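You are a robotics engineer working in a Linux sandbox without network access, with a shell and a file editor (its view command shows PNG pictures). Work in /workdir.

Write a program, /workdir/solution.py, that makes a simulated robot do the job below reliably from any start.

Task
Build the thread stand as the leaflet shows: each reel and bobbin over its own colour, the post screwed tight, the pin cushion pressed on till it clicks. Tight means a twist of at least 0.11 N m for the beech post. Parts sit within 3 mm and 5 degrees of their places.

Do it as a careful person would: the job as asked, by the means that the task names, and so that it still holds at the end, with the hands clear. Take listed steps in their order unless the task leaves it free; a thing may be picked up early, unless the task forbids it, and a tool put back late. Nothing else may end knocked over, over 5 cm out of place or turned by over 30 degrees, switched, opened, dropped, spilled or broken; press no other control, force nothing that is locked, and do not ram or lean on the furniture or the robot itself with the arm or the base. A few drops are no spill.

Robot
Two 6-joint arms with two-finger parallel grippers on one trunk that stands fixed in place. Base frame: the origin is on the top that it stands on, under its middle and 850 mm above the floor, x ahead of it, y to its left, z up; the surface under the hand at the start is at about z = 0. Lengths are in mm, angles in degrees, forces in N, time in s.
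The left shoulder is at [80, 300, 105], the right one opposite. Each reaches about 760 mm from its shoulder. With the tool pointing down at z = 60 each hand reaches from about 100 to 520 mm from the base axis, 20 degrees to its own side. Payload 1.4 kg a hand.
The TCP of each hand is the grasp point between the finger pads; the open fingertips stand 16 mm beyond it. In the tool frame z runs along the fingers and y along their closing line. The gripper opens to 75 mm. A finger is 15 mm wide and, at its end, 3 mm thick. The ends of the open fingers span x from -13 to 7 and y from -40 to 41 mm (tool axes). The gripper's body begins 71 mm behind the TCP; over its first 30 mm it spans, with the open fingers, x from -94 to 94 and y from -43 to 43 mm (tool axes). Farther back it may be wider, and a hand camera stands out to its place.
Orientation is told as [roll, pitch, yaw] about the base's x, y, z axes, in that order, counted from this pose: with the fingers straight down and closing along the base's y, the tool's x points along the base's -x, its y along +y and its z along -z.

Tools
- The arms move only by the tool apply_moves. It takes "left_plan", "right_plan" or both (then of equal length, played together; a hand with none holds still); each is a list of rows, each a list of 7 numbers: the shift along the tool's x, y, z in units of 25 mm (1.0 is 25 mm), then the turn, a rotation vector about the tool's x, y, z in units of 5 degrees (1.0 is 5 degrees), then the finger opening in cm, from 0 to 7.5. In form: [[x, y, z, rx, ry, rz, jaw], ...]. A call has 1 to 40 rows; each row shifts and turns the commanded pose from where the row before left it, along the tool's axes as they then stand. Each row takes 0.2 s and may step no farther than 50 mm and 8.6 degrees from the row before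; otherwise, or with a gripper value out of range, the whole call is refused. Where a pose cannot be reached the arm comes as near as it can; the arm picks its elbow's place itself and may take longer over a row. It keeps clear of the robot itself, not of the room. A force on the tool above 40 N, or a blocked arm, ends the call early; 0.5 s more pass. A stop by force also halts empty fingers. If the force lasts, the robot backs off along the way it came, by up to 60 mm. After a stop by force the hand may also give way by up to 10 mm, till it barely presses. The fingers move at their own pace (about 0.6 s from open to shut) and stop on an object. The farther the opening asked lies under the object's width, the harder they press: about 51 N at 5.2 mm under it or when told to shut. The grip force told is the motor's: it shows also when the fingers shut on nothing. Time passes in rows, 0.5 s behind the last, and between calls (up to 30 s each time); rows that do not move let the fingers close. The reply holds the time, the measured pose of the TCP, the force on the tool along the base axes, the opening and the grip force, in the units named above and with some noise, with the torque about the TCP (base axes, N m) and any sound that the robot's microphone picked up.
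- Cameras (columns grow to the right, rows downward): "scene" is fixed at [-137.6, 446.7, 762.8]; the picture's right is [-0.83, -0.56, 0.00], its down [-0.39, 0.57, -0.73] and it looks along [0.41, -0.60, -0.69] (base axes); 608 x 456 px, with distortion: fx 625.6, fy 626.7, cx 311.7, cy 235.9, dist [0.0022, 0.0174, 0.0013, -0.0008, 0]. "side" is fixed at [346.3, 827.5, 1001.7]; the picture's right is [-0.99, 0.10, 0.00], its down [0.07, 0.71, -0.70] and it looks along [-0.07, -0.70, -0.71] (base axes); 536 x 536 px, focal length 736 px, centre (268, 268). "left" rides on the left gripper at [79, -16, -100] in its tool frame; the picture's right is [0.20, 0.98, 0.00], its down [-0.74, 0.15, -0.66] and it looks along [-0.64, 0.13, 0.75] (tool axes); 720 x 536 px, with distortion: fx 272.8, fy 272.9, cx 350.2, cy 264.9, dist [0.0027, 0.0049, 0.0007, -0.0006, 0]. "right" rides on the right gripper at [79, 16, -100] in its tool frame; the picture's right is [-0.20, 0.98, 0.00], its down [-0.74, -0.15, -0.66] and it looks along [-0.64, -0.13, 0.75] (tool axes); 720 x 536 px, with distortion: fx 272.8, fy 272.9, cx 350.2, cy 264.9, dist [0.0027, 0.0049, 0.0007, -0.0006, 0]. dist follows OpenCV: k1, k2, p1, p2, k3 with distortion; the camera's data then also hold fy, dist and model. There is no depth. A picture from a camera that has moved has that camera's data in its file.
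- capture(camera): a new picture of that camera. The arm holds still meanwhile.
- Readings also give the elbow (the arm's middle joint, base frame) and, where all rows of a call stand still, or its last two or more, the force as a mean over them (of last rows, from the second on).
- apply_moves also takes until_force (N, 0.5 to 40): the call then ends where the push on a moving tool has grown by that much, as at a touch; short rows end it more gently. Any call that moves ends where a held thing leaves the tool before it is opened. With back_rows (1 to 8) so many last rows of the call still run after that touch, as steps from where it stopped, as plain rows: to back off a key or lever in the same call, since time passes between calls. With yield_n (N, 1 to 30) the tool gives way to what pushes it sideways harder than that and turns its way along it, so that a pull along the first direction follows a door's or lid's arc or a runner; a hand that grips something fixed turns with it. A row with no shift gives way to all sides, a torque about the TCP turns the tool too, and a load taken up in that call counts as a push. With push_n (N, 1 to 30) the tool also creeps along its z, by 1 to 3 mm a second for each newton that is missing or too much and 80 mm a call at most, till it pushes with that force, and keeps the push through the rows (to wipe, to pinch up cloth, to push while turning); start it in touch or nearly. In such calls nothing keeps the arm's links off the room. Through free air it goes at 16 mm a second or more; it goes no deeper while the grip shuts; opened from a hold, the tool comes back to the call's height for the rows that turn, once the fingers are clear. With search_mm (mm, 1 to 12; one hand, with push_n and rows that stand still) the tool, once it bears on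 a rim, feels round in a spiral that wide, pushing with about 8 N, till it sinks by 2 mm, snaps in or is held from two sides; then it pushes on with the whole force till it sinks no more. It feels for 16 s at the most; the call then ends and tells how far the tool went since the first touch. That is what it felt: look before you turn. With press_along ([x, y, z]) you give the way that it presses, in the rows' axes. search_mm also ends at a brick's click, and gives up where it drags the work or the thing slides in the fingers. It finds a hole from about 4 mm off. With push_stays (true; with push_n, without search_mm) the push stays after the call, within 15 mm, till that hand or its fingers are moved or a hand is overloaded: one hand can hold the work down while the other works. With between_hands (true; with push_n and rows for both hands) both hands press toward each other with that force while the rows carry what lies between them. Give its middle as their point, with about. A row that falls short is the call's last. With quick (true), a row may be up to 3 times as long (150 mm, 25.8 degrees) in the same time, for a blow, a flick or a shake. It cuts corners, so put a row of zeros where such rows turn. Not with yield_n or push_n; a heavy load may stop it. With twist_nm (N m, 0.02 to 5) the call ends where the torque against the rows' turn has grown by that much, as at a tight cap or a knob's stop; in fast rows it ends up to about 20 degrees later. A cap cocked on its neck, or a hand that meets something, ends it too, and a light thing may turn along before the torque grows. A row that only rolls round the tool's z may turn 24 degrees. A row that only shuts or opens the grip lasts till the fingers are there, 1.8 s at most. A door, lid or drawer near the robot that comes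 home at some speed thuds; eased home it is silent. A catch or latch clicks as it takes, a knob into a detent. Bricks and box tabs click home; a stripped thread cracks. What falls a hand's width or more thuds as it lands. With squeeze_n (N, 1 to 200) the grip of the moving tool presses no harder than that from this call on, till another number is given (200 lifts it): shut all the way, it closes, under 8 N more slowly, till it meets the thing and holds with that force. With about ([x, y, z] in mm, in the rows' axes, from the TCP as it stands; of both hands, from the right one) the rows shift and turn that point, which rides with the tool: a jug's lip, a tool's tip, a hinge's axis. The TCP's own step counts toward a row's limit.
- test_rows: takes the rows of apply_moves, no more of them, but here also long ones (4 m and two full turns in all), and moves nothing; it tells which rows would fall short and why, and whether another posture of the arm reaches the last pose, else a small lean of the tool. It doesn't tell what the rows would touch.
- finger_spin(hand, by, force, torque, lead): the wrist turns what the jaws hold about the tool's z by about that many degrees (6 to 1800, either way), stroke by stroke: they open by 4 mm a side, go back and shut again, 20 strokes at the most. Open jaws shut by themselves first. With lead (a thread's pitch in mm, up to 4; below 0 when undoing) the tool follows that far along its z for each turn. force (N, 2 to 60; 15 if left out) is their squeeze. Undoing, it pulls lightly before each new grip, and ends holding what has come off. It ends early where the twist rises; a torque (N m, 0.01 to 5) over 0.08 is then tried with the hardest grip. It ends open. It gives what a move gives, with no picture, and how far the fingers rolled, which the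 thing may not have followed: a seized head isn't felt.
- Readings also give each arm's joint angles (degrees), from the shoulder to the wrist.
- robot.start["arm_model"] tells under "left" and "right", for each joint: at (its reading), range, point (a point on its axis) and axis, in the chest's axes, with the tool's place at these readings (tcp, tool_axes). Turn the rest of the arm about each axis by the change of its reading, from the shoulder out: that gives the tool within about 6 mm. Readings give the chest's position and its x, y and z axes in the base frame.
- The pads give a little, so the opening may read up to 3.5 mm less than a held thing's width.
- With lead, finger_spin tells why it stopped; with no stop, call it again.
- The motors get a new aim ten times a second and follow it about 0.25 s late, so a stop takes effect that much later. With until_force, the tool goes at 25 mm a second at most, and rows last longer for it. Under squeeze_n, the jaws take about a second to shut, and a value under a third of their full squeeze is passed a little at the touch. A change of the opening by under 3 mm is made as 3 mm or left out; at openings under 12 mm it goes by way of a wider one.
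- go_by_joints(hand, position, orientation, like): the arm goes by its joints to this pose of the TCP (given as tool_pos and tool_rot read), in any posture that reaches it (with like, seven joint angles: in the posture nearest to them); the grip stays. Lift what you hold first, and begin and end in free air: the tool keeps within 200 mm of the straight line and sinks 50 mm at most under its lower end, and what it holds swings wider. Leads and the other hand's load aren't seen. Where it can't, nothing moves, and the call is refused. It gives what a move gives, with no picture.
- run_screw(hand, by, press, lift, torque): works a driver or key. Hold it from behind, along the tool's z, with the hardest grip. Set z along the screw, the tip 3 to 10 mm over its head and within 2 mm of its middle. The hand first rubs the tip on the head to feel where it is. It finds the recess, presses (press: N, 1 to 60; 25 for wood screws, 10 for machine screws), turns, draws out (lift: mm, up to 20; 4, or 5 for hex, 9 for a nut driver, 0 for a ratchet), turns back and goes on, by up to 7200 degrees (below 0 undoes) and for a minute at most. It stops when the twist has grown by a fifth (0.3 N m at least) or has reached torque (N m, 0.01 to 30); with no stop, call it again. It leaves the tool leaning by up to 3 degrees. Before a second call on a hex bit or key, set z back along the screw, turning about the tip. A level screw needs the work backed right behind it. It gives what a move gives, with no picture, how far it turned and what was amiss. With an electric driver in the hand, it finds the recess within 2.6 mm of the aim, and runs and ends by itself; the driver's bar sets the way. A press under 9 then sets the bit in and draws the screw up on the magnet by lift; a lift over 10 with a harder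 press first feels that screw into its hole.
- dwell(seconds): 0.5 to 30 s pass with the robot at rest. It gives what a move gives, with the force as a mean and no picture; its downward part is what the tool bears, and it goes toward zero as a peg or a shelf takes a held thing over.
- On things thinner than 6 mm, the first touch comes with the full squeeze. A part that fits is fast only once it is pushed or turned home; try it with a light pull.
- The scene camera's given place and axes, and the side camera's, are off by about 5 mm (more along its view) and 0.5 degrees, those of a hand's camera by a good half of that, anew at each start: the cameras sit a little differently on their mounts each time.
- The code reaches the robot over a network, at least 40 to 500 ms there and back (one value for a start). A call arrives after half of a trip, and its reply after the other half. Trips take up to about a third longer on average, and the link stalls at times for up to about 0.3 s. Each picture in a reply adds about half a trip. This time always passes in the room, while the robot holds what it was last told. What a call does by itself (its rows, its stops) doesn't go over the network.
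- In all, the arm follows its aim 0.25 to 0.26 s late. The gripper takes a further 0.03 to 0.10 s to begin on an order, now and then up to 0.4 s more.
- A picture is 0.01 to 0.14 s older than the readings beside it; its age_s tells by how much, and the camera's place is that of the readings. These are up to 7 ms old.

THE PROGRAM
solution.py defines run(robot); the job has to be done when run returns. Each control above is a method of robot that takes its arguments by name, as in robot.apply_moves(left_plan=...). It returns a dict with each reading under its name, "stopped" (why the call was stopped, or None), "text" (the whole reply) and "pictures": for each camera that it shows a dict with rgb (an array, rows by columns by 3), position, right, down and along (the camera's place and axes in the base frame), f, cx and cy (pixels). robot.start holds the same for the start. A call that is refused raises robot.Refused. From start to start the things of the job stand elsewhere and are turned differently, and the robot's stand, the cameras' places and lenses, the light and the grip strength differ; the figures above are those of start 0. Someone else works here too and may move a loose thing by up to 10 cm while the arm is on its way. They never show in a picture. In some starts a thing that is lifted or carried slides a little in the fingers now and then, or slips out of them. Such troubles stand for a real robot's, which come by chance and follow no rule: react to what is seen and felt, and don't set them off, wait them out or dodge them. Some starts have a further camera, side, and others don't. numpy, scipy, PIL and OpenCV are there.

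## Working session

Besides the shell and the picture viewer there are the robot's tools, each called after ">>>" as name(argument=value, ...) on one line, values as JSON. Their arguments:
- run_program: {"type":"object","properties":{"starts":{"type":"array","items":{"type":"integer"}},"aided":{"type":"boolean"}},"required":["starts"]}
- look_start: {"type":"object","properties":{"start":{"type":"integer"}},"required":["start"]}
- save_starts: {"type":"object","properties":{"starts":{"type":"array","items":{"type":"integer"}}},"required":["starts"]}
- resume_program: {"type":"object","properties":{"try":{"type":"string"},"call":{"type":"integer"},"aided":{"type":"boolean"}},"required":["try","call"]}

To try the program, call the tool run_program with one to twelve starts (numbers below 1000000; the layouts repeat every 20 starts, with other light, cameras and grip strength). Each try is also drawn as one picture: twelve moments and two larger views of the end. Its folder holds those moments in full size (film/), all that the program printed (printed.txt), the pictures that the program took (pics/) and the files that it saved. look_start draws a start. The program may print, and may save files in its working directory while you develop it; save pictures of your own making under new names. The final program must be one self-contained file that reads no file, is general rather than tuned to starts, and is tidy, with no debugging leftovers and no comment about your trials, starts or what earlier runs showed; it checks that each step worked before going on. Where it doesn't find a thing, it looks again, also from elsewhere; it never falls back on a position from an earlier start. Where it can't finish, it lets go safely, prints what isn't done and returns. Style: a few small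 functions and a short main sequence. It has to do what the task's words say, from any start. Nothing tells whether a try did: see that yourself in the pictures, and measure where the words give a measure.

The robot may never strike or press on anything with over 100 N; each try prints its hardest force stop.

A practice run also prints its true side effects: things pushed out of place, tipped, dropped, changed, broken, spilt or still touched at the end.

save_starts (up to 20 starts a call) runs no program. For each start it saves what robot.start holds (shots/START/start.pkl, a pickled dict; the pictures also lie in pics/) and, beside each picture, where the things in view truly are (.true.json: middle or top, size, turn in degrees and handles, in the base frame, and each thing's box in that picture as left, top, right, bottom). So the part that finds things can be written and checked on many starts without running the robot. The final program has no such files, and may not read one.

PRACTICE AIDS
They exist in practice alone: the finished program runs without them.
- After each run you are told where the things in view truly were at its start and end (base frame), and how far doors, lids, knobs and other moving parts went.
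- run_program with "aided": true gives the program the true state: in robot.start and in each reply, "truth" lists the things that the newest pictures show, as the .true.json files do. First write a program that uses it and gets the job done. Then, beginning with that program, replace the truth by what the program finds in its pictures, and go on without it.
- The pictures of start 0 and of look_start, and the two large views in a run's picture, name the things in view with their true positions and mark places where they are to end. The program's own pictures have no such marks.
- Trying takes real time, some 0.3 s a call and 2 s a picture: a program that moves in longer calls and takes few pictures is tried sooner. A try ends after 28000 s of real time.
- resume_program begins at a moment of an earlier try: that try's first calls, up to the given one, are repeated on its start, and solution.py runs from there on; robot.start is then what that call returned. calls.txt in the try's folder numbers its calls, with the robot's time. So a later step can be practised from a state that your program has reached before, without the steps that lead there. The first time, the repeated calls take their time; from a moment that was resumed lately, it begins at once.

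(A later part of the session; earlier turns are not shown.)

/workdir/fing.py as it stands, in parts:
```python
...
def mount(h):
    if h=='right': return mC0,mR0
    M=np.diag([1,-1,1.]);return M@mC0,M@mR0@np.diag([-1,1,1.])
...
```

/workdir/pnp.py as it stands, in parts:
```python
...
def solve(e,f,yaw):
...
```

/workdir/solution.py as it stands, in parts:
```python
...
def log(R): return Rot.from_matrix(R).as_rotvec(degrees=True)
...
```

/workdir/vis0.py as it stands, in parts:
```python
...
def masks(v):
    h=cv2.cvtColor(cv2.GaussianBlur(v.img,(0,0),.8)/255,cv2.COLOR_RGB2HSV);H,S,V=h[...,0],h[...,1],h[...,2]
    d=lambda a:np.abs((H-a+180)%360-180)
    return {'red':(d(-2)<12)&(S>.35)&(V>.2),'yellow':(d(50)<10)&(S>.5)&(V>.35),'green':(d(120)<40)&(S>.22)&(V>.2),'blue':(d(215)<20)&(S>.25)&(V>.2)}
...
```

```bash
mkdir -p /workdir/src; cd /workdir/src; cat > a_geo.py <<'E'
"""Builds the thread stand: post, spindles, reels, bobbins, pin cushion.

Every part is a turned shape of known profile. The hand cameras fit these shapes to the edges in
their pictures; that calibrates the arms and guides each pick and each insertion.
Lengths are in mm, angles in degrees; a pose is a 4 x 4 matrix.
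"""
import itertools
from collections import namedtuple

import cv2
import numpy as np
from scipy.optimize import least_squares
from scipy.spatial import ConvexHull

inv, norm = np.linalg.inv, np.linalg.norm
UP = np.array([0.0, 0.0, 1.0])


class Failed(Exception):
    """A step did not work."""


# ---------------------------------------------------------------- geometry

def turn(vector):
    """Rotation matrix of a rotation vector."""
    return cv2.Rodrigues(np.radians(np.asarray(vector, float)))[0]


def turn_of(R):
    """Rotation vector of a rotation matrix."""
    v = np.array([R[2, 1] - R[1, 2], R[0, 2] - R[2, 0], R[1, 0] - R[0, 1]]) / 2
    return np.degrees(v * np.arctan2(norm(v), (np.trace(R) - 1) / 2) / max(norm(v), 1e-12))


def pose(place=(0, 0, 0), R=np.eye(3)):
    T = np.eye(4)
    T[:3, :3], T[:3, 3] = R, place
    return T


def carry(T, points):
    return np.asarray(points, float) @ T[:3, :3].T + T[:3, 3]


def nudged(T, step):
    """T shifted and turned along its own axes."""
    return T @ pose(step[:3], turn(step[3:]))


def step_to(A, B):
    """The step for which nudged(A, step) is B."""
    D = inv(A) @ B
    return np.r_[D[:3, 3], turn_of(D[:3, :3])]


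def shifted(T, shift):
    return pose(T[:3, 3] + shift, T[:3, :3])


def raised(T, height):
    return shifted(T, UP * height)


def lean_of(T):
    return np.degrees(np.arccos(np.clip(T[2, 2], -1, 1)))


def bearing(v):
    return np.degrees(np.arctan2(v[1], v[0]))


def circle(n):
    a = np.arange(n) * 2 * np.pi / n
    return np.c_[np.cos(a), np.sin(a), np.zeros(n)]


def hand_axes(yaw, tilt):
    """Fingers down, closing level; tilt swings the fingertips forward."""
    return turn([0, 0, yaw]) @ turn([0, -tilt, 0]) @ np.diag([-1.0, 1.0, -1.0])

E
cat > b_shapes.py <<'E'

# ---------------------------------------------------------------- the parts

# Profiles as (radius, height, surface up to the next point); "own" is the part's colour.
PROFILES = {
    "reel": [(4, 0, "wood"), (15.5, 0, "wood"), (15.5, 2, "own"), (15.3, 2.1, "own"), (15.3, 39.9, "own"),
             (15.5, 40, "wood"), (15.5, 42, "wood"), (4, 42, None)],
    "bobbin": [(3.7, 0, "own"), (10.5, 0, "own"), (10.5, 12, "own"), (3.7, 12, None)],
    "spindle": [(0, 0, "own"), (3, 0, "own"), (3, 18, "own"), (7.5, 18, "own"), (7.5, 23, "own"),
                (2.7, 23, "own"), (2.7, 85, "own"), (1, 89, "own"), (0, 89, None)],
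    "post": [(0, 0, "own"), (13.5, 0, "own"), (13.5, 20, "own"), (9, 28, "own"), (9, 55, "own"),
             (13.5, 63, "own"), (13.5, 95, "own"), (5, 95, "own"), (5, 107, "own"), (0, 107, None)],
    "cushion": [(0, 0, "wood"), (22, 0, "wood"), (22, 12, "own"), (23.5, 18, "own"), (21, 27, "own"),
                (13, 33.5, "own"), (0, 36, None)],
    "ring": [(8, 0, None), (22.5, 0, None), (22.5, 0.01, "own"), (8, 0.01, None)],
}
# Hue range and least saturation of each surface.
COLOURS = {"red": (-20, 12, 0.3), "yellow": (39, 62, 0.5), "green": (80, 170, 0.2), "blue": (195, 240, 0.2),
           "purple": (250, 305, 0.25), "brass": (30, 56, 0.62), "wood": (18, 42, 0.25)}
RINGS = {"green": (48, -48), "blue": (-48, -48), "yellow": (48, 48), "red": (-48, 48)}
FOOT_TOP = 24.0
TRAY_FLOOR = 4.0
RACK_FLOOR = 8.0

# A finger's outline as its camera sees it, from the back of the finger round the tip (tool frame).
FINGER_OUTLINE = np.array([[6.2, 23.7, -50], [6.2, 7.5, -11], [6.2, 2.7, 16], [6.2, 0, 16], [-6.6, 0, 16],
                           [-41.5, 1.4, -25]])


class Block:
    """A convex solid."""

    def __init__(self, corners):
        self.faces = ConvexHull(corners).equations

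    def distance(self, points):
        return (points @ self.faces[:, :3].T + self.faces[:, 3]).max(-1)


def box(xs, ys, zs):
    return Block(list(itertools.product(xs, ys, zs)))


FINGER = [Block([[6.2, 0, 16], [6.2, 2.7, 16], [-6.6, 0, 16], [-6.6, 2.7, 16], [6.2, 7.5, -11], [6.2, 0, -11],
                 [-29.5, 0, -11], [-29.5, 5, -11]]),
          Block([[6.2, 7.5, -11], [6.2, 0, -11], [-29.5, 0, -11], [-29.5, 5, -11], [14, 32, -66], [14, 0, -66],
                 [-70, 0, -66], [-70, 22, -66]])]
FINGER_BASE = box((-90, 16), (-45, 32), (-80, -60))
BODY = box((-90, 20), (-45, 45), (-200, -71))


class Gripper:
    """The gripper as a solid."""

    def __init__(self, T, opening):
        self.pose, self.opening = T, opening

    def distance(self, points):
        p = carry(inv(self.pose), points)
        q = p.copy()
        q[..., 1] = np.abs(p[..., 1]) - self.opening / 2
        return np.min([b.distance(q) for b in FINGER + [FINGER_BASE]] + [BODY.distance(p)], 0)


class Part:
    """A turned part; its pose has the origin under its middle and z along its axis."""

    def __init__(self, kind, colour, T=None):
        self.kind, self.colour, self.pose = kind, colour, T
        self.name = f"{colour} {kind}"
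        self.profile = np.array([p[:2] for p in PROFILES[kind]], float)
        self.surfaces = [colour if p[2] == "own" else p[2] for p in PROFILES[kind]]
        self.radius, self.height = self.profile.max(0)

    def distance(self, points):
        """Roughly how far the points lie outside of the part."""
        p = carry(inv(self.pose), points)
        r, z = self.profile[1:-1].T
        side = np.hypot(p[..., 0], p[..., 1]) - np.interp(p[..., 2], z + np.arange(len(z)) * 1e-6, r)
        return np.maximum(side, np.abs(p[..., 2] - self.height / 2) - self.height / 2)

    def outline(self, eye):
        """Contours seen from eye, as points, points a little outward of them, tangents and surfaces."""
        eye = carry(inv(self.pose), eye)
        along = np.roll(self.profile, -1, 0) - self.profile
        along /= np.maximum(norm(along, axis=1, keepdims=True), 1e-9)
        rows = []
        for i, (r, z) in enumerate(self.profile):
            u = circle(int(16 + 2 * r))
            points = r * u + z * UP
            facing = [((eye - points) * (along[j, 1] * u - along[j, 0] * UP)).sum(1) > 0 for j in (i - 1, i)]
            convex = along[i - 1, 0] * along[i, 1] - along[i - 1, 1] * along[i, 0] > 0
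            unlike = self.surfaces[i - 1] != self.surfaces[i]
            for j, side, sign in ((i - 1, 0, 1), (i, 1, -1)):
                seen = facing[side] & np.where(facing[1 - side], unlike, convex)
                outward = sign * (along[j, 0] * u + along[j, 1] * UP)
                if r > 0 and self.surfaces[j]:
                    rows += [(p, o, np.cross(UP, p), self.surfaces[j]) for p, o in zip(points[seen], outward[seen])]
            if self.surfaces[i] and abs(along[i, 1]) > 0.05:
                rows += self.flanks(i, along[i], eye)
        return rows

    def flanks(self, i, along, eye):
        """The two lines on which the eye's rays graze the cone from profile point i to the next."""
        start, end = self.profile[i:i + 2]
        cosine = (start[0] + along[0] / along[1] * (eye[2] - start[1])) / max(norm(eye[:2]), 1e-6)
        count = int(norm(end - start) / 2.5)
        if abs(cosine) > 0.95 or count < 1:
            return []
        rows = []
        for sign in (-1, 1):
            u = turn([0, 0, bearing(eye) + sign * np.degrees(np.arccos(cosine))])[:, 0]
            for r, z in start + np.outer((np.arange(count) + 0.5) / count, end - start):
                rows.append((r * u + z * UP, along[1] * u - along[0] * UP, along[0] * u + along[1] * UP,
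                             self.surfaces[i]))
        return rows


class Foot:
    """The stone foot; its pose has the origin in the middle of its top."""
    kind = name = "foot"
    height = 0.0
    block = box((-78, 78), (-78, 78), (-FOOT_TOP, -0.5))

    def __init__(self, T=None):
        self.pose = T

    def seat(self, colour=None, height=0.0):
        return self.pose @ pose([*RINGS.get(colour, (0, 0)), height])

    def distance(self, points):
        return self.block.distance(carry(inv(self.pose), points))

    def outline(self, eye):
        return [(np.r_[place, 0] + r * u, sign * u, np.cross(UP, u), colour) for colour, place in RINGS.items()
                for r, sign in ((22.5, 1), (8.03, -1)) for u in circle(int(12 + 2 * r))]

E
cat > c_vision.py <<'E'

# ---------------------------------------------------------------- seeing

Outline = namedtuple("Outline", "points pixels normals surfaces")
Sighting = namedtuple("Sighting", "pose weight score count")
NOT_SEEN = Sighting(None, None, 0.0, 0)


class View:
    """One picture, with the pose of its camera and the gripper that stands in it."""

    def __init__(self, picture, T, gripper=None):
        self.pose, self.gripper = T, gripper
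        self.rgb = picture["rgb"].astype(np.float32)
        self.focal = np.array([picture["f"], picture.get("fy", picture["f"])])
        self.centre = np.array([picture["cx"], picture["cy"]])
        self.dist = np.array(picture.get("dist", np.zeros(5)), float)
        smooth = cv2.GaussianBlur(self.rgb, (0, 0), 0.7)
        hue, saturation, value = cv2.split(cv2.cvtColor(smooth / 255, cv2.COLOR_RGB2HSV))
        self.masks = {name: (((hue - low) % 360 < high - low) & (saturation > least) & (value > 0.12)).astype("f")
                      for name, (low, high, least) in COLOURS.items()}

    def pixels(self, points, camera=None):
        p = carry(inv(self.pose if camera is None else camera), points)
        x, y = np.moveaxis(p[..., :2] / np.maximum(p[..., 2:], 1), -1, 0)
        k1, k2, p1, p2, k3 = self.dist
        r = x * x + y * y
        g = 1 + r * (k1 + r * (k2 + r * k3)) + 2 * p1 * y + 2 * p2 * x
        return np.stack([x * g + p2 * r, y * g + p1 * r], -1) * self.focal + self.centre

    def on_level(self, pixel, z):
        """The point at height z that a pixel shows."""
        flat = cv2.undistortPoints(((pixel - self.centre) / self.focal).reshape(1, 1, 2), np.eye(3), self.dist)
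        ray = self.pose[:3, :3] @ np.r_[flat.ravel(), 1]
        return self.pose[:3, 3] + ray * (z - self.pose[2, 3]) / min(ray[2], -1e-3)

    def shows(self, pixels, margin=6):
        return ((pixels > margin) & (pixels < np.array(self.rgb.shape[1::-1]) - 1 - margin)).all(-1)

    def normals(self, points, tangents):
        """Pixels of the points, and unit normals there to the tangents."""
        pixels = self.pixels(points)
        t = self.pixels(points + 0.01 * tangents) - pixels
        return pixels, np.c_[t[:, 1], -t[:, 0]] / np.maximum(norm(t, axis=1, keepdims=True), 1e-9)

    def outline(self, thing, others):
        """The part of a thing's outline that nothing hides."""
        eye = self.pose[:3, 3]
        points, outward, tangents, surfaces = map(np.array, zip(*thing.outline(eye)))
        R, world = thing.pose[:3, :3], carry(thing.pose, points)
        pixels, normals = self.normals(world, tangents @ R.T)
        normals *= np.sign((normals * (self.pixels(world + 0.01 * outward @ R.T) - pixels)).sum(1))[:, None]
        seen = self.shows(pixels)
        rays = world[:, None] + (eye - world)[:, None] * np.linspace(0.1, 0.9, 50)[:, None] ** 2
        for solid in {thing, self.gripper, *others} - {None}:
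            seen[seen] = solid.distance(rays[seen]).min(1) > (-0.2 if solid is thing else 0.8)
        return Outline(points[seen], pixels[seen], normals[seen], surfaces[seen])

    def matches(self, outline, offsets):
        """Whether the outline's own colour lies at these pixel offsets from each of its points."""
        result = np.zeros(offsets.shape[:2])
        for name in set(outline.surfaces):
            own = outline.surfaces == name
            result[own] = sample(self.masks[name], outline.pixels[own, None] + offsets[own])
        return result


def sample(image, pixels):
    pixels = pixels.astype(np.float32)
    return cv2.remap(image, pixels[..., 0], pixels[..., 1], cv2.INTER_LINEAR, borderMode=cv2.BORDER_REPLICATE)


def find_edges(view, pixels, normals, reach, merit):
    """How far along each normal the best edge lies, and how clear it is (0 to 1)."""
    steps = np.arange(-reach - 2, reach + 2.1, 0.5)
    lines = pixels[:, None] + steps[:, None] * normals[:, None]
    side = normals[:, None, ::-1] * [0.7, -0.7]
    colours = (sample(view.rgb, lines - side) + sample(view.rgb, lines) + sample(view.rgb, lines + side)) / 3
    jump = np.log(colours[:, 6:-2] + 25) - np.log(colours[:, 2:-6] + 25)
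    quality = merit(jump, steps[4:-4])
    best = (quality * np.exp(-0.5 * (steps[4:-4] / reach) ** 2)).argmax(1)
    rows = np.arange(len(best))
    window = colours[rows[:, None], best[:, None] + np.arange(9)]
    contrast = window[:, 0] - window[:, -1]
    share = ((window - window[:, -1:]) * contrast[:, None]).sum(2) / ((contrast ** 2).sum(1)[:, None] + 1e-6)
    offsets = steps[best] + 0.5 * np.clip(share, -0.1, 1.1).sum(1) - 0.25
    return offsets, np.clip((quality[rows, best] - 0.06) / 0.2, 0, 1)


def colour_edges(view, outline, reach):
    """Edges at which the outline's own colour ends."""
    def merit(jump, steps):
        grey = jump.mean(2)
        strength = np.hypot(0.6 * grey, 1.2 * norm(jump - grey[..., None], axis=2))
        inside = view.matches(outline, (steps[:, None] - 1.8) * outline.normals[:, None])
        outside = view.matches(outline, (steps[:, None] + 1.8) * outline.normals[:, None])
        return strength * (0.15 + 0.85 * inside) * (1 - 0.4 * outside)
    return find_edges(view, outline.pixels, outline.normals, reach, merit)


def fit_step(project, pixels, normals, offsets, clarity, step, spread, blur):
    """The step, of the given spread, that best lays projected points on the found edges."""
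    edges = pixels + offsets[:, None] * normals

    def misses(x):
        return ((project(x) - edges) * normals).sum(1)
    for _ in range(6):
        miss = misses(step)
        slope = np.array([misses(step + 1e-3 * e) - miss for e in np.eye(6)]).T / 1e-3
        weights = clarity / (1 + (miss / blur) ** 2) ** 2 / (0.7 + blur) ** 2
        weight = slope.T @ (slope * weights[:, None])
        step = step - np.linalg.solve(weight + np.diag(spread ** -2), slope.T @ (weights * miss) + step / spread ** 2)
    return step, weight, clarity * (np.abs(misses(step)) < 1.2)


def best_shift(view, outline, reach):
    """The shift in the picture that best lays the outline on a patch of its colours."""
    grid = np.array(list(itertools.product(np.arange(-reach, reach + 0.1, 1.5), repeat=2)))
    inside, outside = (view.matches(outline, grid + d * outline.normals[:, None]) for d in (-2.2, 2.2))
    return grid[((inside * (1.2 - outside)).mean(0) - 0.03 * (norm(grid, axis=1) / reach) ** 2).argmax()]


def sight(view, thing, spread, others=(), search=0):
    """Where the picture shows a thing that is thought to be at thing.pose, give or take spread."""
    guess, step, spread = thing.pose, np.zeros(6), np.array(spread, float)
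    try:
        for reach, blur in ((search, 0), (4, 2.0), (2.5, 1.0), (1.5, 0.5)):
            if reach == 0:
                continue
            thing.pose = nudged(guess, step)
            outline = view.outline(thing, others)
            if len(outline.points) < 12:
                return NOT_SEEN
            if blur:
                offsets, clarity = colour_edges(view, outline, reach)
            else:
                offsets, clarity = outline.normals @ best_shift(view, outline, reach), np.ones(len(outline.points))
            step, weight, hits = fit_step(lambda x: view.pixels(carry(nudged(guess, x), outline.points)),
                                          outline.pixels, outline.normals, offsets, clarity, step, spread,
                                          blur or reach)
        own = view.matches(outline, -2 * outline.normals[:, None])[:, 0]
        return Sighting(nudged(guess, step), weight, (np.minimum(2 * hits, 1) * own).mean(), len(hits))
    finally:
        thing.pose = guess


def find_mount(views, mount):
    """The camera's true pose on the gripper, from the outline of the open fingers."""
    counts = (14, 8, 1, 4, 14)
    line = np.vstack([a + np.outer(np.arange(1, n + 1) / (n + 1), b - a)
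                      for a, b, n in zip(FINGER_OUTLINE, FINGER_OUTLINE[1:], counts)])
    runs = np.repeat(np.diff(FINGER_OUTLINE, axis=0), counts, 0)
    line[:, 1] += views[0].gripper.opening / 2
    points, tangents = np.vstack([line, line * [1, -1, 1]]), np.vstack([-runs, runs * [1, -1, 1]])
    view = views[0]
    view.pose, view.rgb = mount, np.max([v.rgb for v in views], 0)
    pixels, normals = view.normals(points, tangents)
    grid = np.array(list(itertools.product(range(-9, 10), range(-9, 10), range(-12, 13, 3)))) @ mount[:3, :3].T
    grey = np.log(cv2.GaussianBlur(view.rgb.mean(2), (0, 0), 1.5) + 20)
    moved = view.pixels(points - grid[:, None])
    gain = np.clip(sample(grey, moved + 2.5 * normals) - sample(grey, moved - 2.5 * normals), -0.3, 0.5)
    step = np.r_[grid[gain.sum(1).argmax()] @ mount[:3, :3], 0, 0, 0]
    for reach in (5, 3, 2, 1.5):
        view.pose = nudged(mount, step)
        pixels, normals = view.normals(points, tangents)
        offsets, clarity = find_edges(view, pixels, normals, reach, lambda jump, _: 0.6 * jump.mean(2))
        step, _, hits = fit_step(lambda x: view.pixels(points, nudged(mount, x)), pixels, normals, offsets,
                                 clarity, step, np.array([9, 9, 9, 0.6, 0.6, 0.6]), reach / 3)
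    if hits.mean() < 0.5:
        raise Failed("the hand camera does not show its fingers")
    return nudged(mount, step)


def patches(view, colour, z):
    """Places at height z behind the patches of a colour that lie in the arms' reach."""
    mask = cv2.morphologyEx(view.masks[colour].astype(np.uint8), cv2.MORPH_OPEN, np.ones((3, 3)))
    _, _, stats, centres = cv2.connectedComponentsWithStats(mask)
    places = [view.on_level(c, z) for s, c in zip(stats[1:], centres[1:]) if 30 < s[4] < 30000]
    return [p for p in places if 60 < p[0] < 480 and abs(p[1]) < 650]


def candidates(view, kind, colour, floor, spread, others=()):
    """Sightings of upright parts of one kind and colour anywhere in the picture, the best first."""
    part, found = Part(kind, colour), []
    for place in patches(view, colour, floor + part.height / 2):
        part.pose = raised(pose(place), -part.height / 2)
        found.append(sight(view, part, spread, others, search=21))
    return sorted((s for s in found if s.score > 0.45), key=lambda s: -s.score)


def find_foot(view, spread, others=()):
    """Looks for the foot anywhere in the picture, by pairs of its rings."""
    rings = [(np.array(at), s.pose[:2, 3]) for colour, at in RINGS.items()
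             for s in candidates(view, "ring", colour, FOOT_TOP, [40, 40, 4, 1, 1, 0.01], others)]
    best = NOT_SEEN
    for (a, seen_a), (b, seen_b) in itertools.combinations(rings, 2):
        if abs(norm(seen_a - seen_b) - norm(a - b)) < 0.15 * norm(a - b):
            R = turn([0, 0, bearing(seen_a - seen_b) - bearing(a - b)])
            foot = Foot(pose(np.r_[(seen_a + seen_b) / 2 - R[:2, :2] @ (a + b) / 2, FOOT_TOP], R))
            foot.pose = align_rings(view, foot, rings, spread)
            seen = sight(view, foot, spread, others)
            best = max(best, seen, key=lambda s: s.score * s.count)
            if best.score > 0.75 and best.count > 150:
                break
    return best


def align_rings(view, foot, rings, spread):
    """The foot's pose that lays its rings on the ones that were seen near them."""
    near = [(np.r_[at, 0], view.pixels(np.r_[seen, FOOT_TOP])) for at, seen in rings
            if norm(carry(foot.pose, np.r_[at, 0])[:2] - seen) < 25]
    points, pixels = map(np.array, zip(*near))

    def misses(x):
        return np.r_[(view.pixels(carry(nudged(foot.pose, x), points)) - pixels).ravel(), x / spread]
    return nudged(foot.pose, least_squares(misses, np.zeros(6), diff_step=None, x_scale=1.0).x)

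E
cat > d_arm.py <<'E'

# ---------------------------------------------------------------- the arms

JOINTS = [0, 1, 3, 4, 5, 6]
FRICTION = np.array([0.3, 1.0, 0.9, 0.8, 0.75, 0.7])     # how far a joint trails its command
BACKLASH = np.array([0.2, 0.05, 0.02, 0.0, 0.03, 0.0])   # how far a link trails its motor
# Spread of what the readings miss: six joint offsets, sag of three joints per N m, shift of the arm's base.
ERROR_SPREAD = np.array([3.0] * 6 + [0.3] * 3 + [1.0, 1.0, 2.0])
JOINT_NOISE = 0.12


def read_pose(reply, side):
    roll, pitch, yaw = reply[side + "_tool_rot"]
    return pose(reply[side + "_tool_pos"], turn([0, 0, yaw]) @ turn([0, pitch, 0]) @ turn([roll, 0, 0]) @ hand_axes(0, 0))


def squared(axes):
    """The rotation matrix nearest to three given axes."""
    u, _, v = np.linalg.svd(np.array(axes, float).T)
    return u @ v


class Chain:
    """An arm's kinematics."""

    def __init__(self, start, side):
        model, chest = start["arm_model"][side], np.array(start["chest position"])
        self.rest, self.limits = np.array(model["at"])[JOINTS], np.array(model["range"])[JOINTS]
        self.points, self.axes = np.array(model["point"])[JOINTS] + chest, np.array(model["axis"])[JOINTS]
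        self.axes /= norm(self.axes, axis=1, keepdims=True)
        self.tool = pose(model["tcp"] + chest, squared(model["tool_axes"]))

    def forward(self, q):
        """The tool's pose, and the joints' points and axes."""
        T, points, axes = np.eye(4), [], []
        for point, axis, angle in zip(self.points, self.axes, q - self.rest):
            points.append(T[:3, :3] @ point + T[:3, 3])
            axes.append(T[:3, :3] @ axis)
            R = turn(axis * angle)
            T = T @ pose(point - R @ point, R)
        return T @ self.tool, np.array(points), np.array(axes)

    def slopes(self, q):
        """The tool's pose, and its step for a degree of each joint."""
        T, points, axes = self.forward(q)
        return T, np.hstack([np.radians(np.cross(axes, T[:3, 3] - points)) @ T[:3, :3], axes @ T[:3, :3]]).T

    def inverse(self, goal, q):
        """Joint angles near q that reach the goal, or None."""
        for _ in range(25):
            T, slopes = self.slopes(q)
            miss = step_to(T, goal)
            if np.abs(miss).max() < 2e-3:
                return q
            change = np.linalg.solve(slopes.T @ slopes + 1e-3 * np.eye(6), slopes.T @ miss)
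            q = q + change * min(1, 25 / np.abs(change).max())
        return None

    def loads(self, q):
        """Torque of the arm's weight about its three pitch joints."""
        T, points, axes = self.forward(q)
        masses = np.array([1.5, 1.0, 0.4, 0.9])[:, None] * 9.81e-3
        middles = np.array([points[1:3].mean(0), points[2:4].mean(0), points[4], carry(T, [0, 0, -110])])
        return np.array([np.cross(UP, (masses * (middles - points[j]))[j - 1:].sum(0)) @ axes[j] for j in (1, 2, 3)])


class Arm:
    """One arm. Its poses are true ones: the readings, corrected by what its camera has taught."""

    def __init__(self, robot, side):
        self.robot, self.side, self.chain = robot, side, Chain(robot.start, side)
        self.base = self.chain.points[0, :2]
        self.errors, self.sense = np.zeros(len(ERROR_SPREAD)), np.zeros(6)
        self.q = self.chain.rest
        self.read(robot.start)
        self.command, self.jaw = self.q, self.opening
        picture = robot.start["pictures"][side]
        camera = pose(picture["position"], squared([picture[k] for k in ("right", "down", "along")]))
        self.mount = inv(read_pose(robot.start, side)) @ camera

    def read(self, reply):
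        q = self.chain.inverse(read_pose(reply, self.side), np.array(reply[self.side + "_joint angles"])[JOINTS])
        self.q, self.reply = q, reply
        self.opening, self.force = reply[self.side + "_grip_width"], np.array(reply[self.side + "_ft_force"])

    def bend(self, q, sense, errors):
        return errors[:6] + np.r_[0, errors[6:9] * self.chain.loads(q), 0, 0] - BACKLASH * sense

    def tool_at(self, q, sense, errors):
        return shifted(self.chain.forward(q + self.bend(q, sense, errors))[0], errors[9:])

    @property
    def tool(self):
        return self.tool_at(self.q, self.sense, self.errors)

    def joints_for(self, T, near=None, margin=1.5):
        """The readings at which the tool truly is at T; None if that is out of reach."""
        near = self.q if near is None else near
        q = self.chain.inverse(shifted(T, -self.errors[9:]), near + self.errors[:6])
        if q is None:
            return None
        q = q - self.bend(q - self.errors[:6], 0, self.errors)
        return q if ((q > self.chain.limits[:, 0] + margin) & (q < self.chain.limits[:, 1] - margin)).all() else None

    def play(self, commands, rest=1, **options):
        """Plays joint commands as rows."""
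        rows, T = [], self.chain.forward(self.command)[0]
        for q in commands:
            goal = self.chain.forward(q)[0]
            step = step_to(T, goal)
            count = int(max(norm(step[:3]) / 45, norm(step[3:]) / 8)) + 1
            for left in range(count, 0, -1):
                step = step_to(T, goal) / left
                rows.append([*(step[:3] / 25).tolist(), *(step[3:] / 5).tolist(), self.jaw / 10])
                T = nudged(T, step)
            self.command = q
        rows += [[0.0] * 6 + [self.jaw / 10]] * rest
        before = self.q
        for i in range(0, len(rows), 40):
            self.read(self.robot.apply_moves(**{self.side + "_plan": rows[i:i + 40]}, **options))
            if self.reply["stopped"]:
                break
        moved = np.clip((self.command - self.q) / 0.1, -1, 1)
        self.sense = np.where(np.abs(self.q - before) > 0.15, moved, self.sense)
        return self.reply

    def commands(self, goals, pace):
        """Joint commands for straight lines through the goals; each joint leads by its friction."""
        T, q, lead, result = self.tool, self.q, self.command - self.q, []
        for goal in goals:
            shift, swing = goal[:3, 3] - T[:3, 3], turn_of(T[:3, :3].T @ goal[:3, :3])
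            count = int(max(norm(shift) / pace, norm(swing) / (pace / 5))) + 1
            for share in np.arange(1, count + 1) / count:
                there = self.joints_for(pose(T[:3, 3] + share * shift, T[:3, :3] @ turn(share * swing)), q, 0.8)
                if there is None:
                    raise Failed(f"the {self.side} arm does not reach {goal[:3, 3].round()}")
                push = np.clip((there - q) / 0.1, -1, 1)
                lead = push * (FRICTION + BACKLASH) + (1 - np.abs(push)) * np.clip(lead, -FRICTION, FRICTION)
                q = there
                result.append(q + lead)
            T = goal
        return result

    def move(self, *goals, pace=30.0, **options):
        return self.play(self.commands(goals, pace), **options)

    def set_jaw(self, opening, **options):
        self.jaw = float(opening)
        self.play([], rest=2, **options)
        return self.opening

    def look(self):
        picture = self.robot.capture(camera=self.side)["pictures"][self.side]
        T = self.tool
        view = View(picture, T @ self.mount, Gripper(T, self.opening))
        view.joints = (self.q, self.sense)
        return view

    def facing(self, place, tilt, swing=0.0):
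        """A tool pose at a place, facing away from the arm's base but for swing."""
        return pose(place, hand_axes(bearing(np.asarray(place)[:2] - self.base) + swing, tilt))


def calibrate(fixes):
    """Fits the arms' errors and the things' places to sightings, given as (arm, view, thing, sighting)."""
    arms, things = (list(dict.fromkeys(fix[i] for fix in fixes)) for i in (0, 2))
    size = len(ERROR_SPREAD)
    terms = []
    for arm, view, thing, seen in fixes:
        relative = inv(view.pose) @ seen.pose

        def miss_at(q, T, errors, arm=arm, view=view, relative=relative):
            return step_to(arm.tool_at(q, view.joints[1], errors) @ arm.mount @ relative, T)
        q = view.joints[0]
        noise = np.array([miss_at(q + JOINT_NOISE * e, seen.pose, arm.errors) - miss_at(q, seen.pose, arm.errors)
                          for e in np.eye(6)])
        spread = inv(seen.weight + 1e-6 * np.eye(6)) + noise.T @ noise
        if thing.kind != "foot":
            ray = 0.01 * (inv(seen.pose) @ view.pose)[:3, 3]
            spread[:3, :3] += np.outer(ray, ray)
        terms.append((arms.index(arm), things.index(thing), q, miss_at, np.linalg.cholesky(inv(spread)).T))

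    def placed(x):
        return [nudged(t.pose, np.r_[p[:2], 0, 0, 0, p[2]]) for t, p in zip(things, x[size * len(arms):].reshape(-1, 3))]

    def misses(x):
        errors, poses = x[:size * len(arms)].reshape(-1, size), placed(x)
        return np.concatenate([root @ miss_at(q, poses[t], errors[a]) for a, t, q, miss_at, root in terms]
                              + [(errors / ERROR_SPREAD).ravel(), x[size * len(arms):] / 50])
    x = np.r_[np.concatenate([arm.errors for arm in arms]), np.zeros(3 * len(things))]
    x = least_squares(misses, x, loss="soft_l1", f_scale=2.0, max_nfev=8).x
    for thing, T in zip(things, placed(x)):
        thing.pose = T
    for i, arm in enumerate(arms):
        arm.errors = x[size * i:size * (i + 1)]

E
cat > z_dev.py <<'E'

# ---- development only
import pickle, time, traceback
np.set_printoptions(precision=2, suppress=True, linewidth=200)
class Tap:
    def __init__(s, robot):
        s.robot, s.start, s.Refused, s.log, s.truth = robot, robot.start, robot.Refused, [], robot.start.get('truth')
    def __getattr__(s, name):
        def call(**kw):
            o = getattr(s.robot, name)(**kw)
            s.truth = o.get('truth', s.truth)
            s.log.append((name, kw, o))
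            return o
        return call
def truth(robot, word):
    return [t for t in robot.truth if word in t['name']]
_run = run
def run(robot):
    tap = Tap(robot)
    try:
        _run(tap)
    except Exception:
        print(traceback.format_exc()[-1500:])
    finally:
        for n, kw, o in tap.log:
            for p in o.get('pictures', {}).values():
                p['rgb'] = cv2.imencode('.png', p['rgb'])[1]
        pickle.dump((robot.start, tap.log), open('log.pkl', 'wb'))
E
cd ..; cat > mk.sh <<'E'
#!/bin/bash
# mk.sh main.py  -> dev solution.py ; lib.py for offline use
cd /workdir; cat src/[a-f]_*.py > lib.py; cat lib.py $1 src/z_dev.py > solution.py; python3 -m py_compile solution.py
E
chmod +x mk.sh; cat src/[a-f]_*.py > lib.py
cat > t.py <<'E'
from lib import *
import pickle,time
np.set_printoptions(precision=2,suppress=True,linewidth=200)
class Rb: pass
for s in (0,17,10):
    rb=Rb();rb.start=pickle.load(open(f'shots/{s}/start.pkl','rb'));L=pickle.load(open(f'runs/003_start{s}/log.pkl','rb'))
    foot=Foot();fixes=[];arms=[]
    for h in('right','left'):
        A=Arm(rb,h);arms.append(A);vs=[]
        E=[e for e in L if e['kind']=='cap' and e['c']==h and e['w']>70]
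        m0=A.mount;t=time.time()
        A.mount=find_mount([View(e['o']['pictures'][h],None,Gripper(None,75)) for e in E[:3]],A.mount);print(h,A.mount[:3,3],turn_of(A.mount[:3,:3]@m0[:3,:3].T),time.time()-t)
        o=[]
        for e in E:
            A.q=e['q'];A.sense=np.clip((e['qc']-e['q'])/.1,-1,1);T=A.tool;v=View(e['o']['pictures'][h],T@A.mount,Gripper(T,75));v.joints=(A.q,A.sense)
            t=time.time();sn=find_foot(v,np.array([20,20,15,4,4,4.]));o.append((round(float(sn.score),2),sn.count))
            if sn.score>.6 and sn.count>120:
                fixes.append((A,v,foot,sn))
                if foot.pose is None: foot.pose=pose([*sn.pose[:2,3],FOOT_TOP],turn([0,0,bearing(sn.pose[:2,0])]))
        print(o,time.time()-t)
    t=time.time();calibrate(fixes);print(s,foot.pose[:3,3],bearing(foot.pose[:2,0]),time.time()-t)
    for A in arms: print(A.errors)
E
python3 t.py
```

```text
right [ 81.26  17.38 -98.72] [-0.17  0.35  0.01] 0.1852736473083496
[(1.0, 276), (0.0, 0), (1.0, 340), (1.0, 340), (1.0, 340), (0.0, 0), (1.0, 317), (1.0, 340), (0.0, 0), (0.0, 0), (1.0, 340), (1.0, 175), (1.0, 176), (1.0, 225), (1.0, 300), (0.55, 340), (1.0, 128)] 0.2646777629852295
left [  81.46  -17.87 -101.37] [-0.03  0.01  0.1 ] 0.1605381965637207
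[(0.0, 0), (1.0, 243), (1.0, 331), (1.0, 324), (0.0, 0), (1.0, 301), (1.0, 325), (1.0, 340), (1.0, 328), (1.0, 340), (0.0, 0), (0.0, 0), (0.97, 340), (1.0, 288), (0.0, 0), (1.0, 340), (0.0, 0)] 0.0026717185974121094
0 [296.3  -26.61  24.  ] 3.5000651070324547 1.7006926536560059
[ 0.24  0.82 -0.18  2.27 -0.64 -0.57  0.5  -0.56  0.12  0.5   0.43  0.61]
[-3.36 -0.78  0.47  1.17  0.77 -1.64 -0.25  1.26  0.16  0.34  0.71  0.09]
right [  78.32   18.13 -103.62] [-0.24 -0.18  0.1 ] 0.12519359588623047
[(1.0, 248), (1.0, 170), (1.0, 325), (1.0, 340), (1.0, 321), (1.0, 340), (1.0, 285), (1.0, 320), (1.0, 325), (1.0, 336), (1.0, 335), (1.0, 170), (1.0, 170), (1.0, 189), (1.0, 258), (1.0, 317), (0.0, 0)] 0.17270350456237793
left [  76.67  -16.57 -101.28] [-0.37  0.07  0.1 ] 0.12379193305969238
[(1.0, 255), (1.0, 173), (1.0, 300), (1.0, 294), (1.0, 180), (1.0, 280), (1.0, 320), (1.0, 340), (1.0, 302), (1.0, 340), (1.0, 274), (0.0, 0), (1.0, 333), (1.0, 255), (1.0, 255), (1.0, 340), (0.0, 0)] 0.004165172576904297
17 [304.18 -46.23  24.  ] -0.05477554338626873 2.314948797225952
[-0.76  1.24 -0.41  0.34 -1.04  0.91 -0.04  0.1  -0.23  1.59  0.49  0.3 ]
[-0.4  -0.67  0.9  -0.48  0.73  1.66  0.03 -0.01  0.02 -0.35  1.36 -1.59]
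right [  80.44   19.57 -100.76] [-0.35  0.2   0.09] 0.11541748046875
[(1.0, 255), (1.0, 170), (1.0, 331), (1.0, 340), (1.0, 207), (1.0, 314), (1.0, 340), (1.0, 266), (1.0, 326), (1.0, 320), (1.0, 323), (1.0, 340), (1.0, 170), (1.0, 170), (1.0, 170), (1.0, 234), (1.0, 77)] 0.21955513954162598
left [ 77.69 -17.06 -96.81] [-0.26 -0.11  0.06] 0.10807299613952637
[(1.0, 336), (1.0, 300), (1.0, 340), (0.96, 269), (1.0, 340), (0.99, 255), (1.0, 248), (1.0, 340), (1.0, 157), (1.0, 322), (0.95, 275), (0.97, 178), (1.0, 340), (1.0, 298), (0.98, 241), (0.96, 207), (0.0, 0)] 0.0043718814849853516
10 [ 309.18 -120.12   24.  ] -6.525304298392765 2.3790857791900635
[-0.81 -0.51  0.08 -1.13  0.68  3.97  0.07  0.13  0.06  0.16  0.35 -0.66]
[ 0.99  0.37  0.06 -2.4   1.47 -1.84  0.02 -0.01  0.01 -0.16 -0.13 -1.1 ]
```

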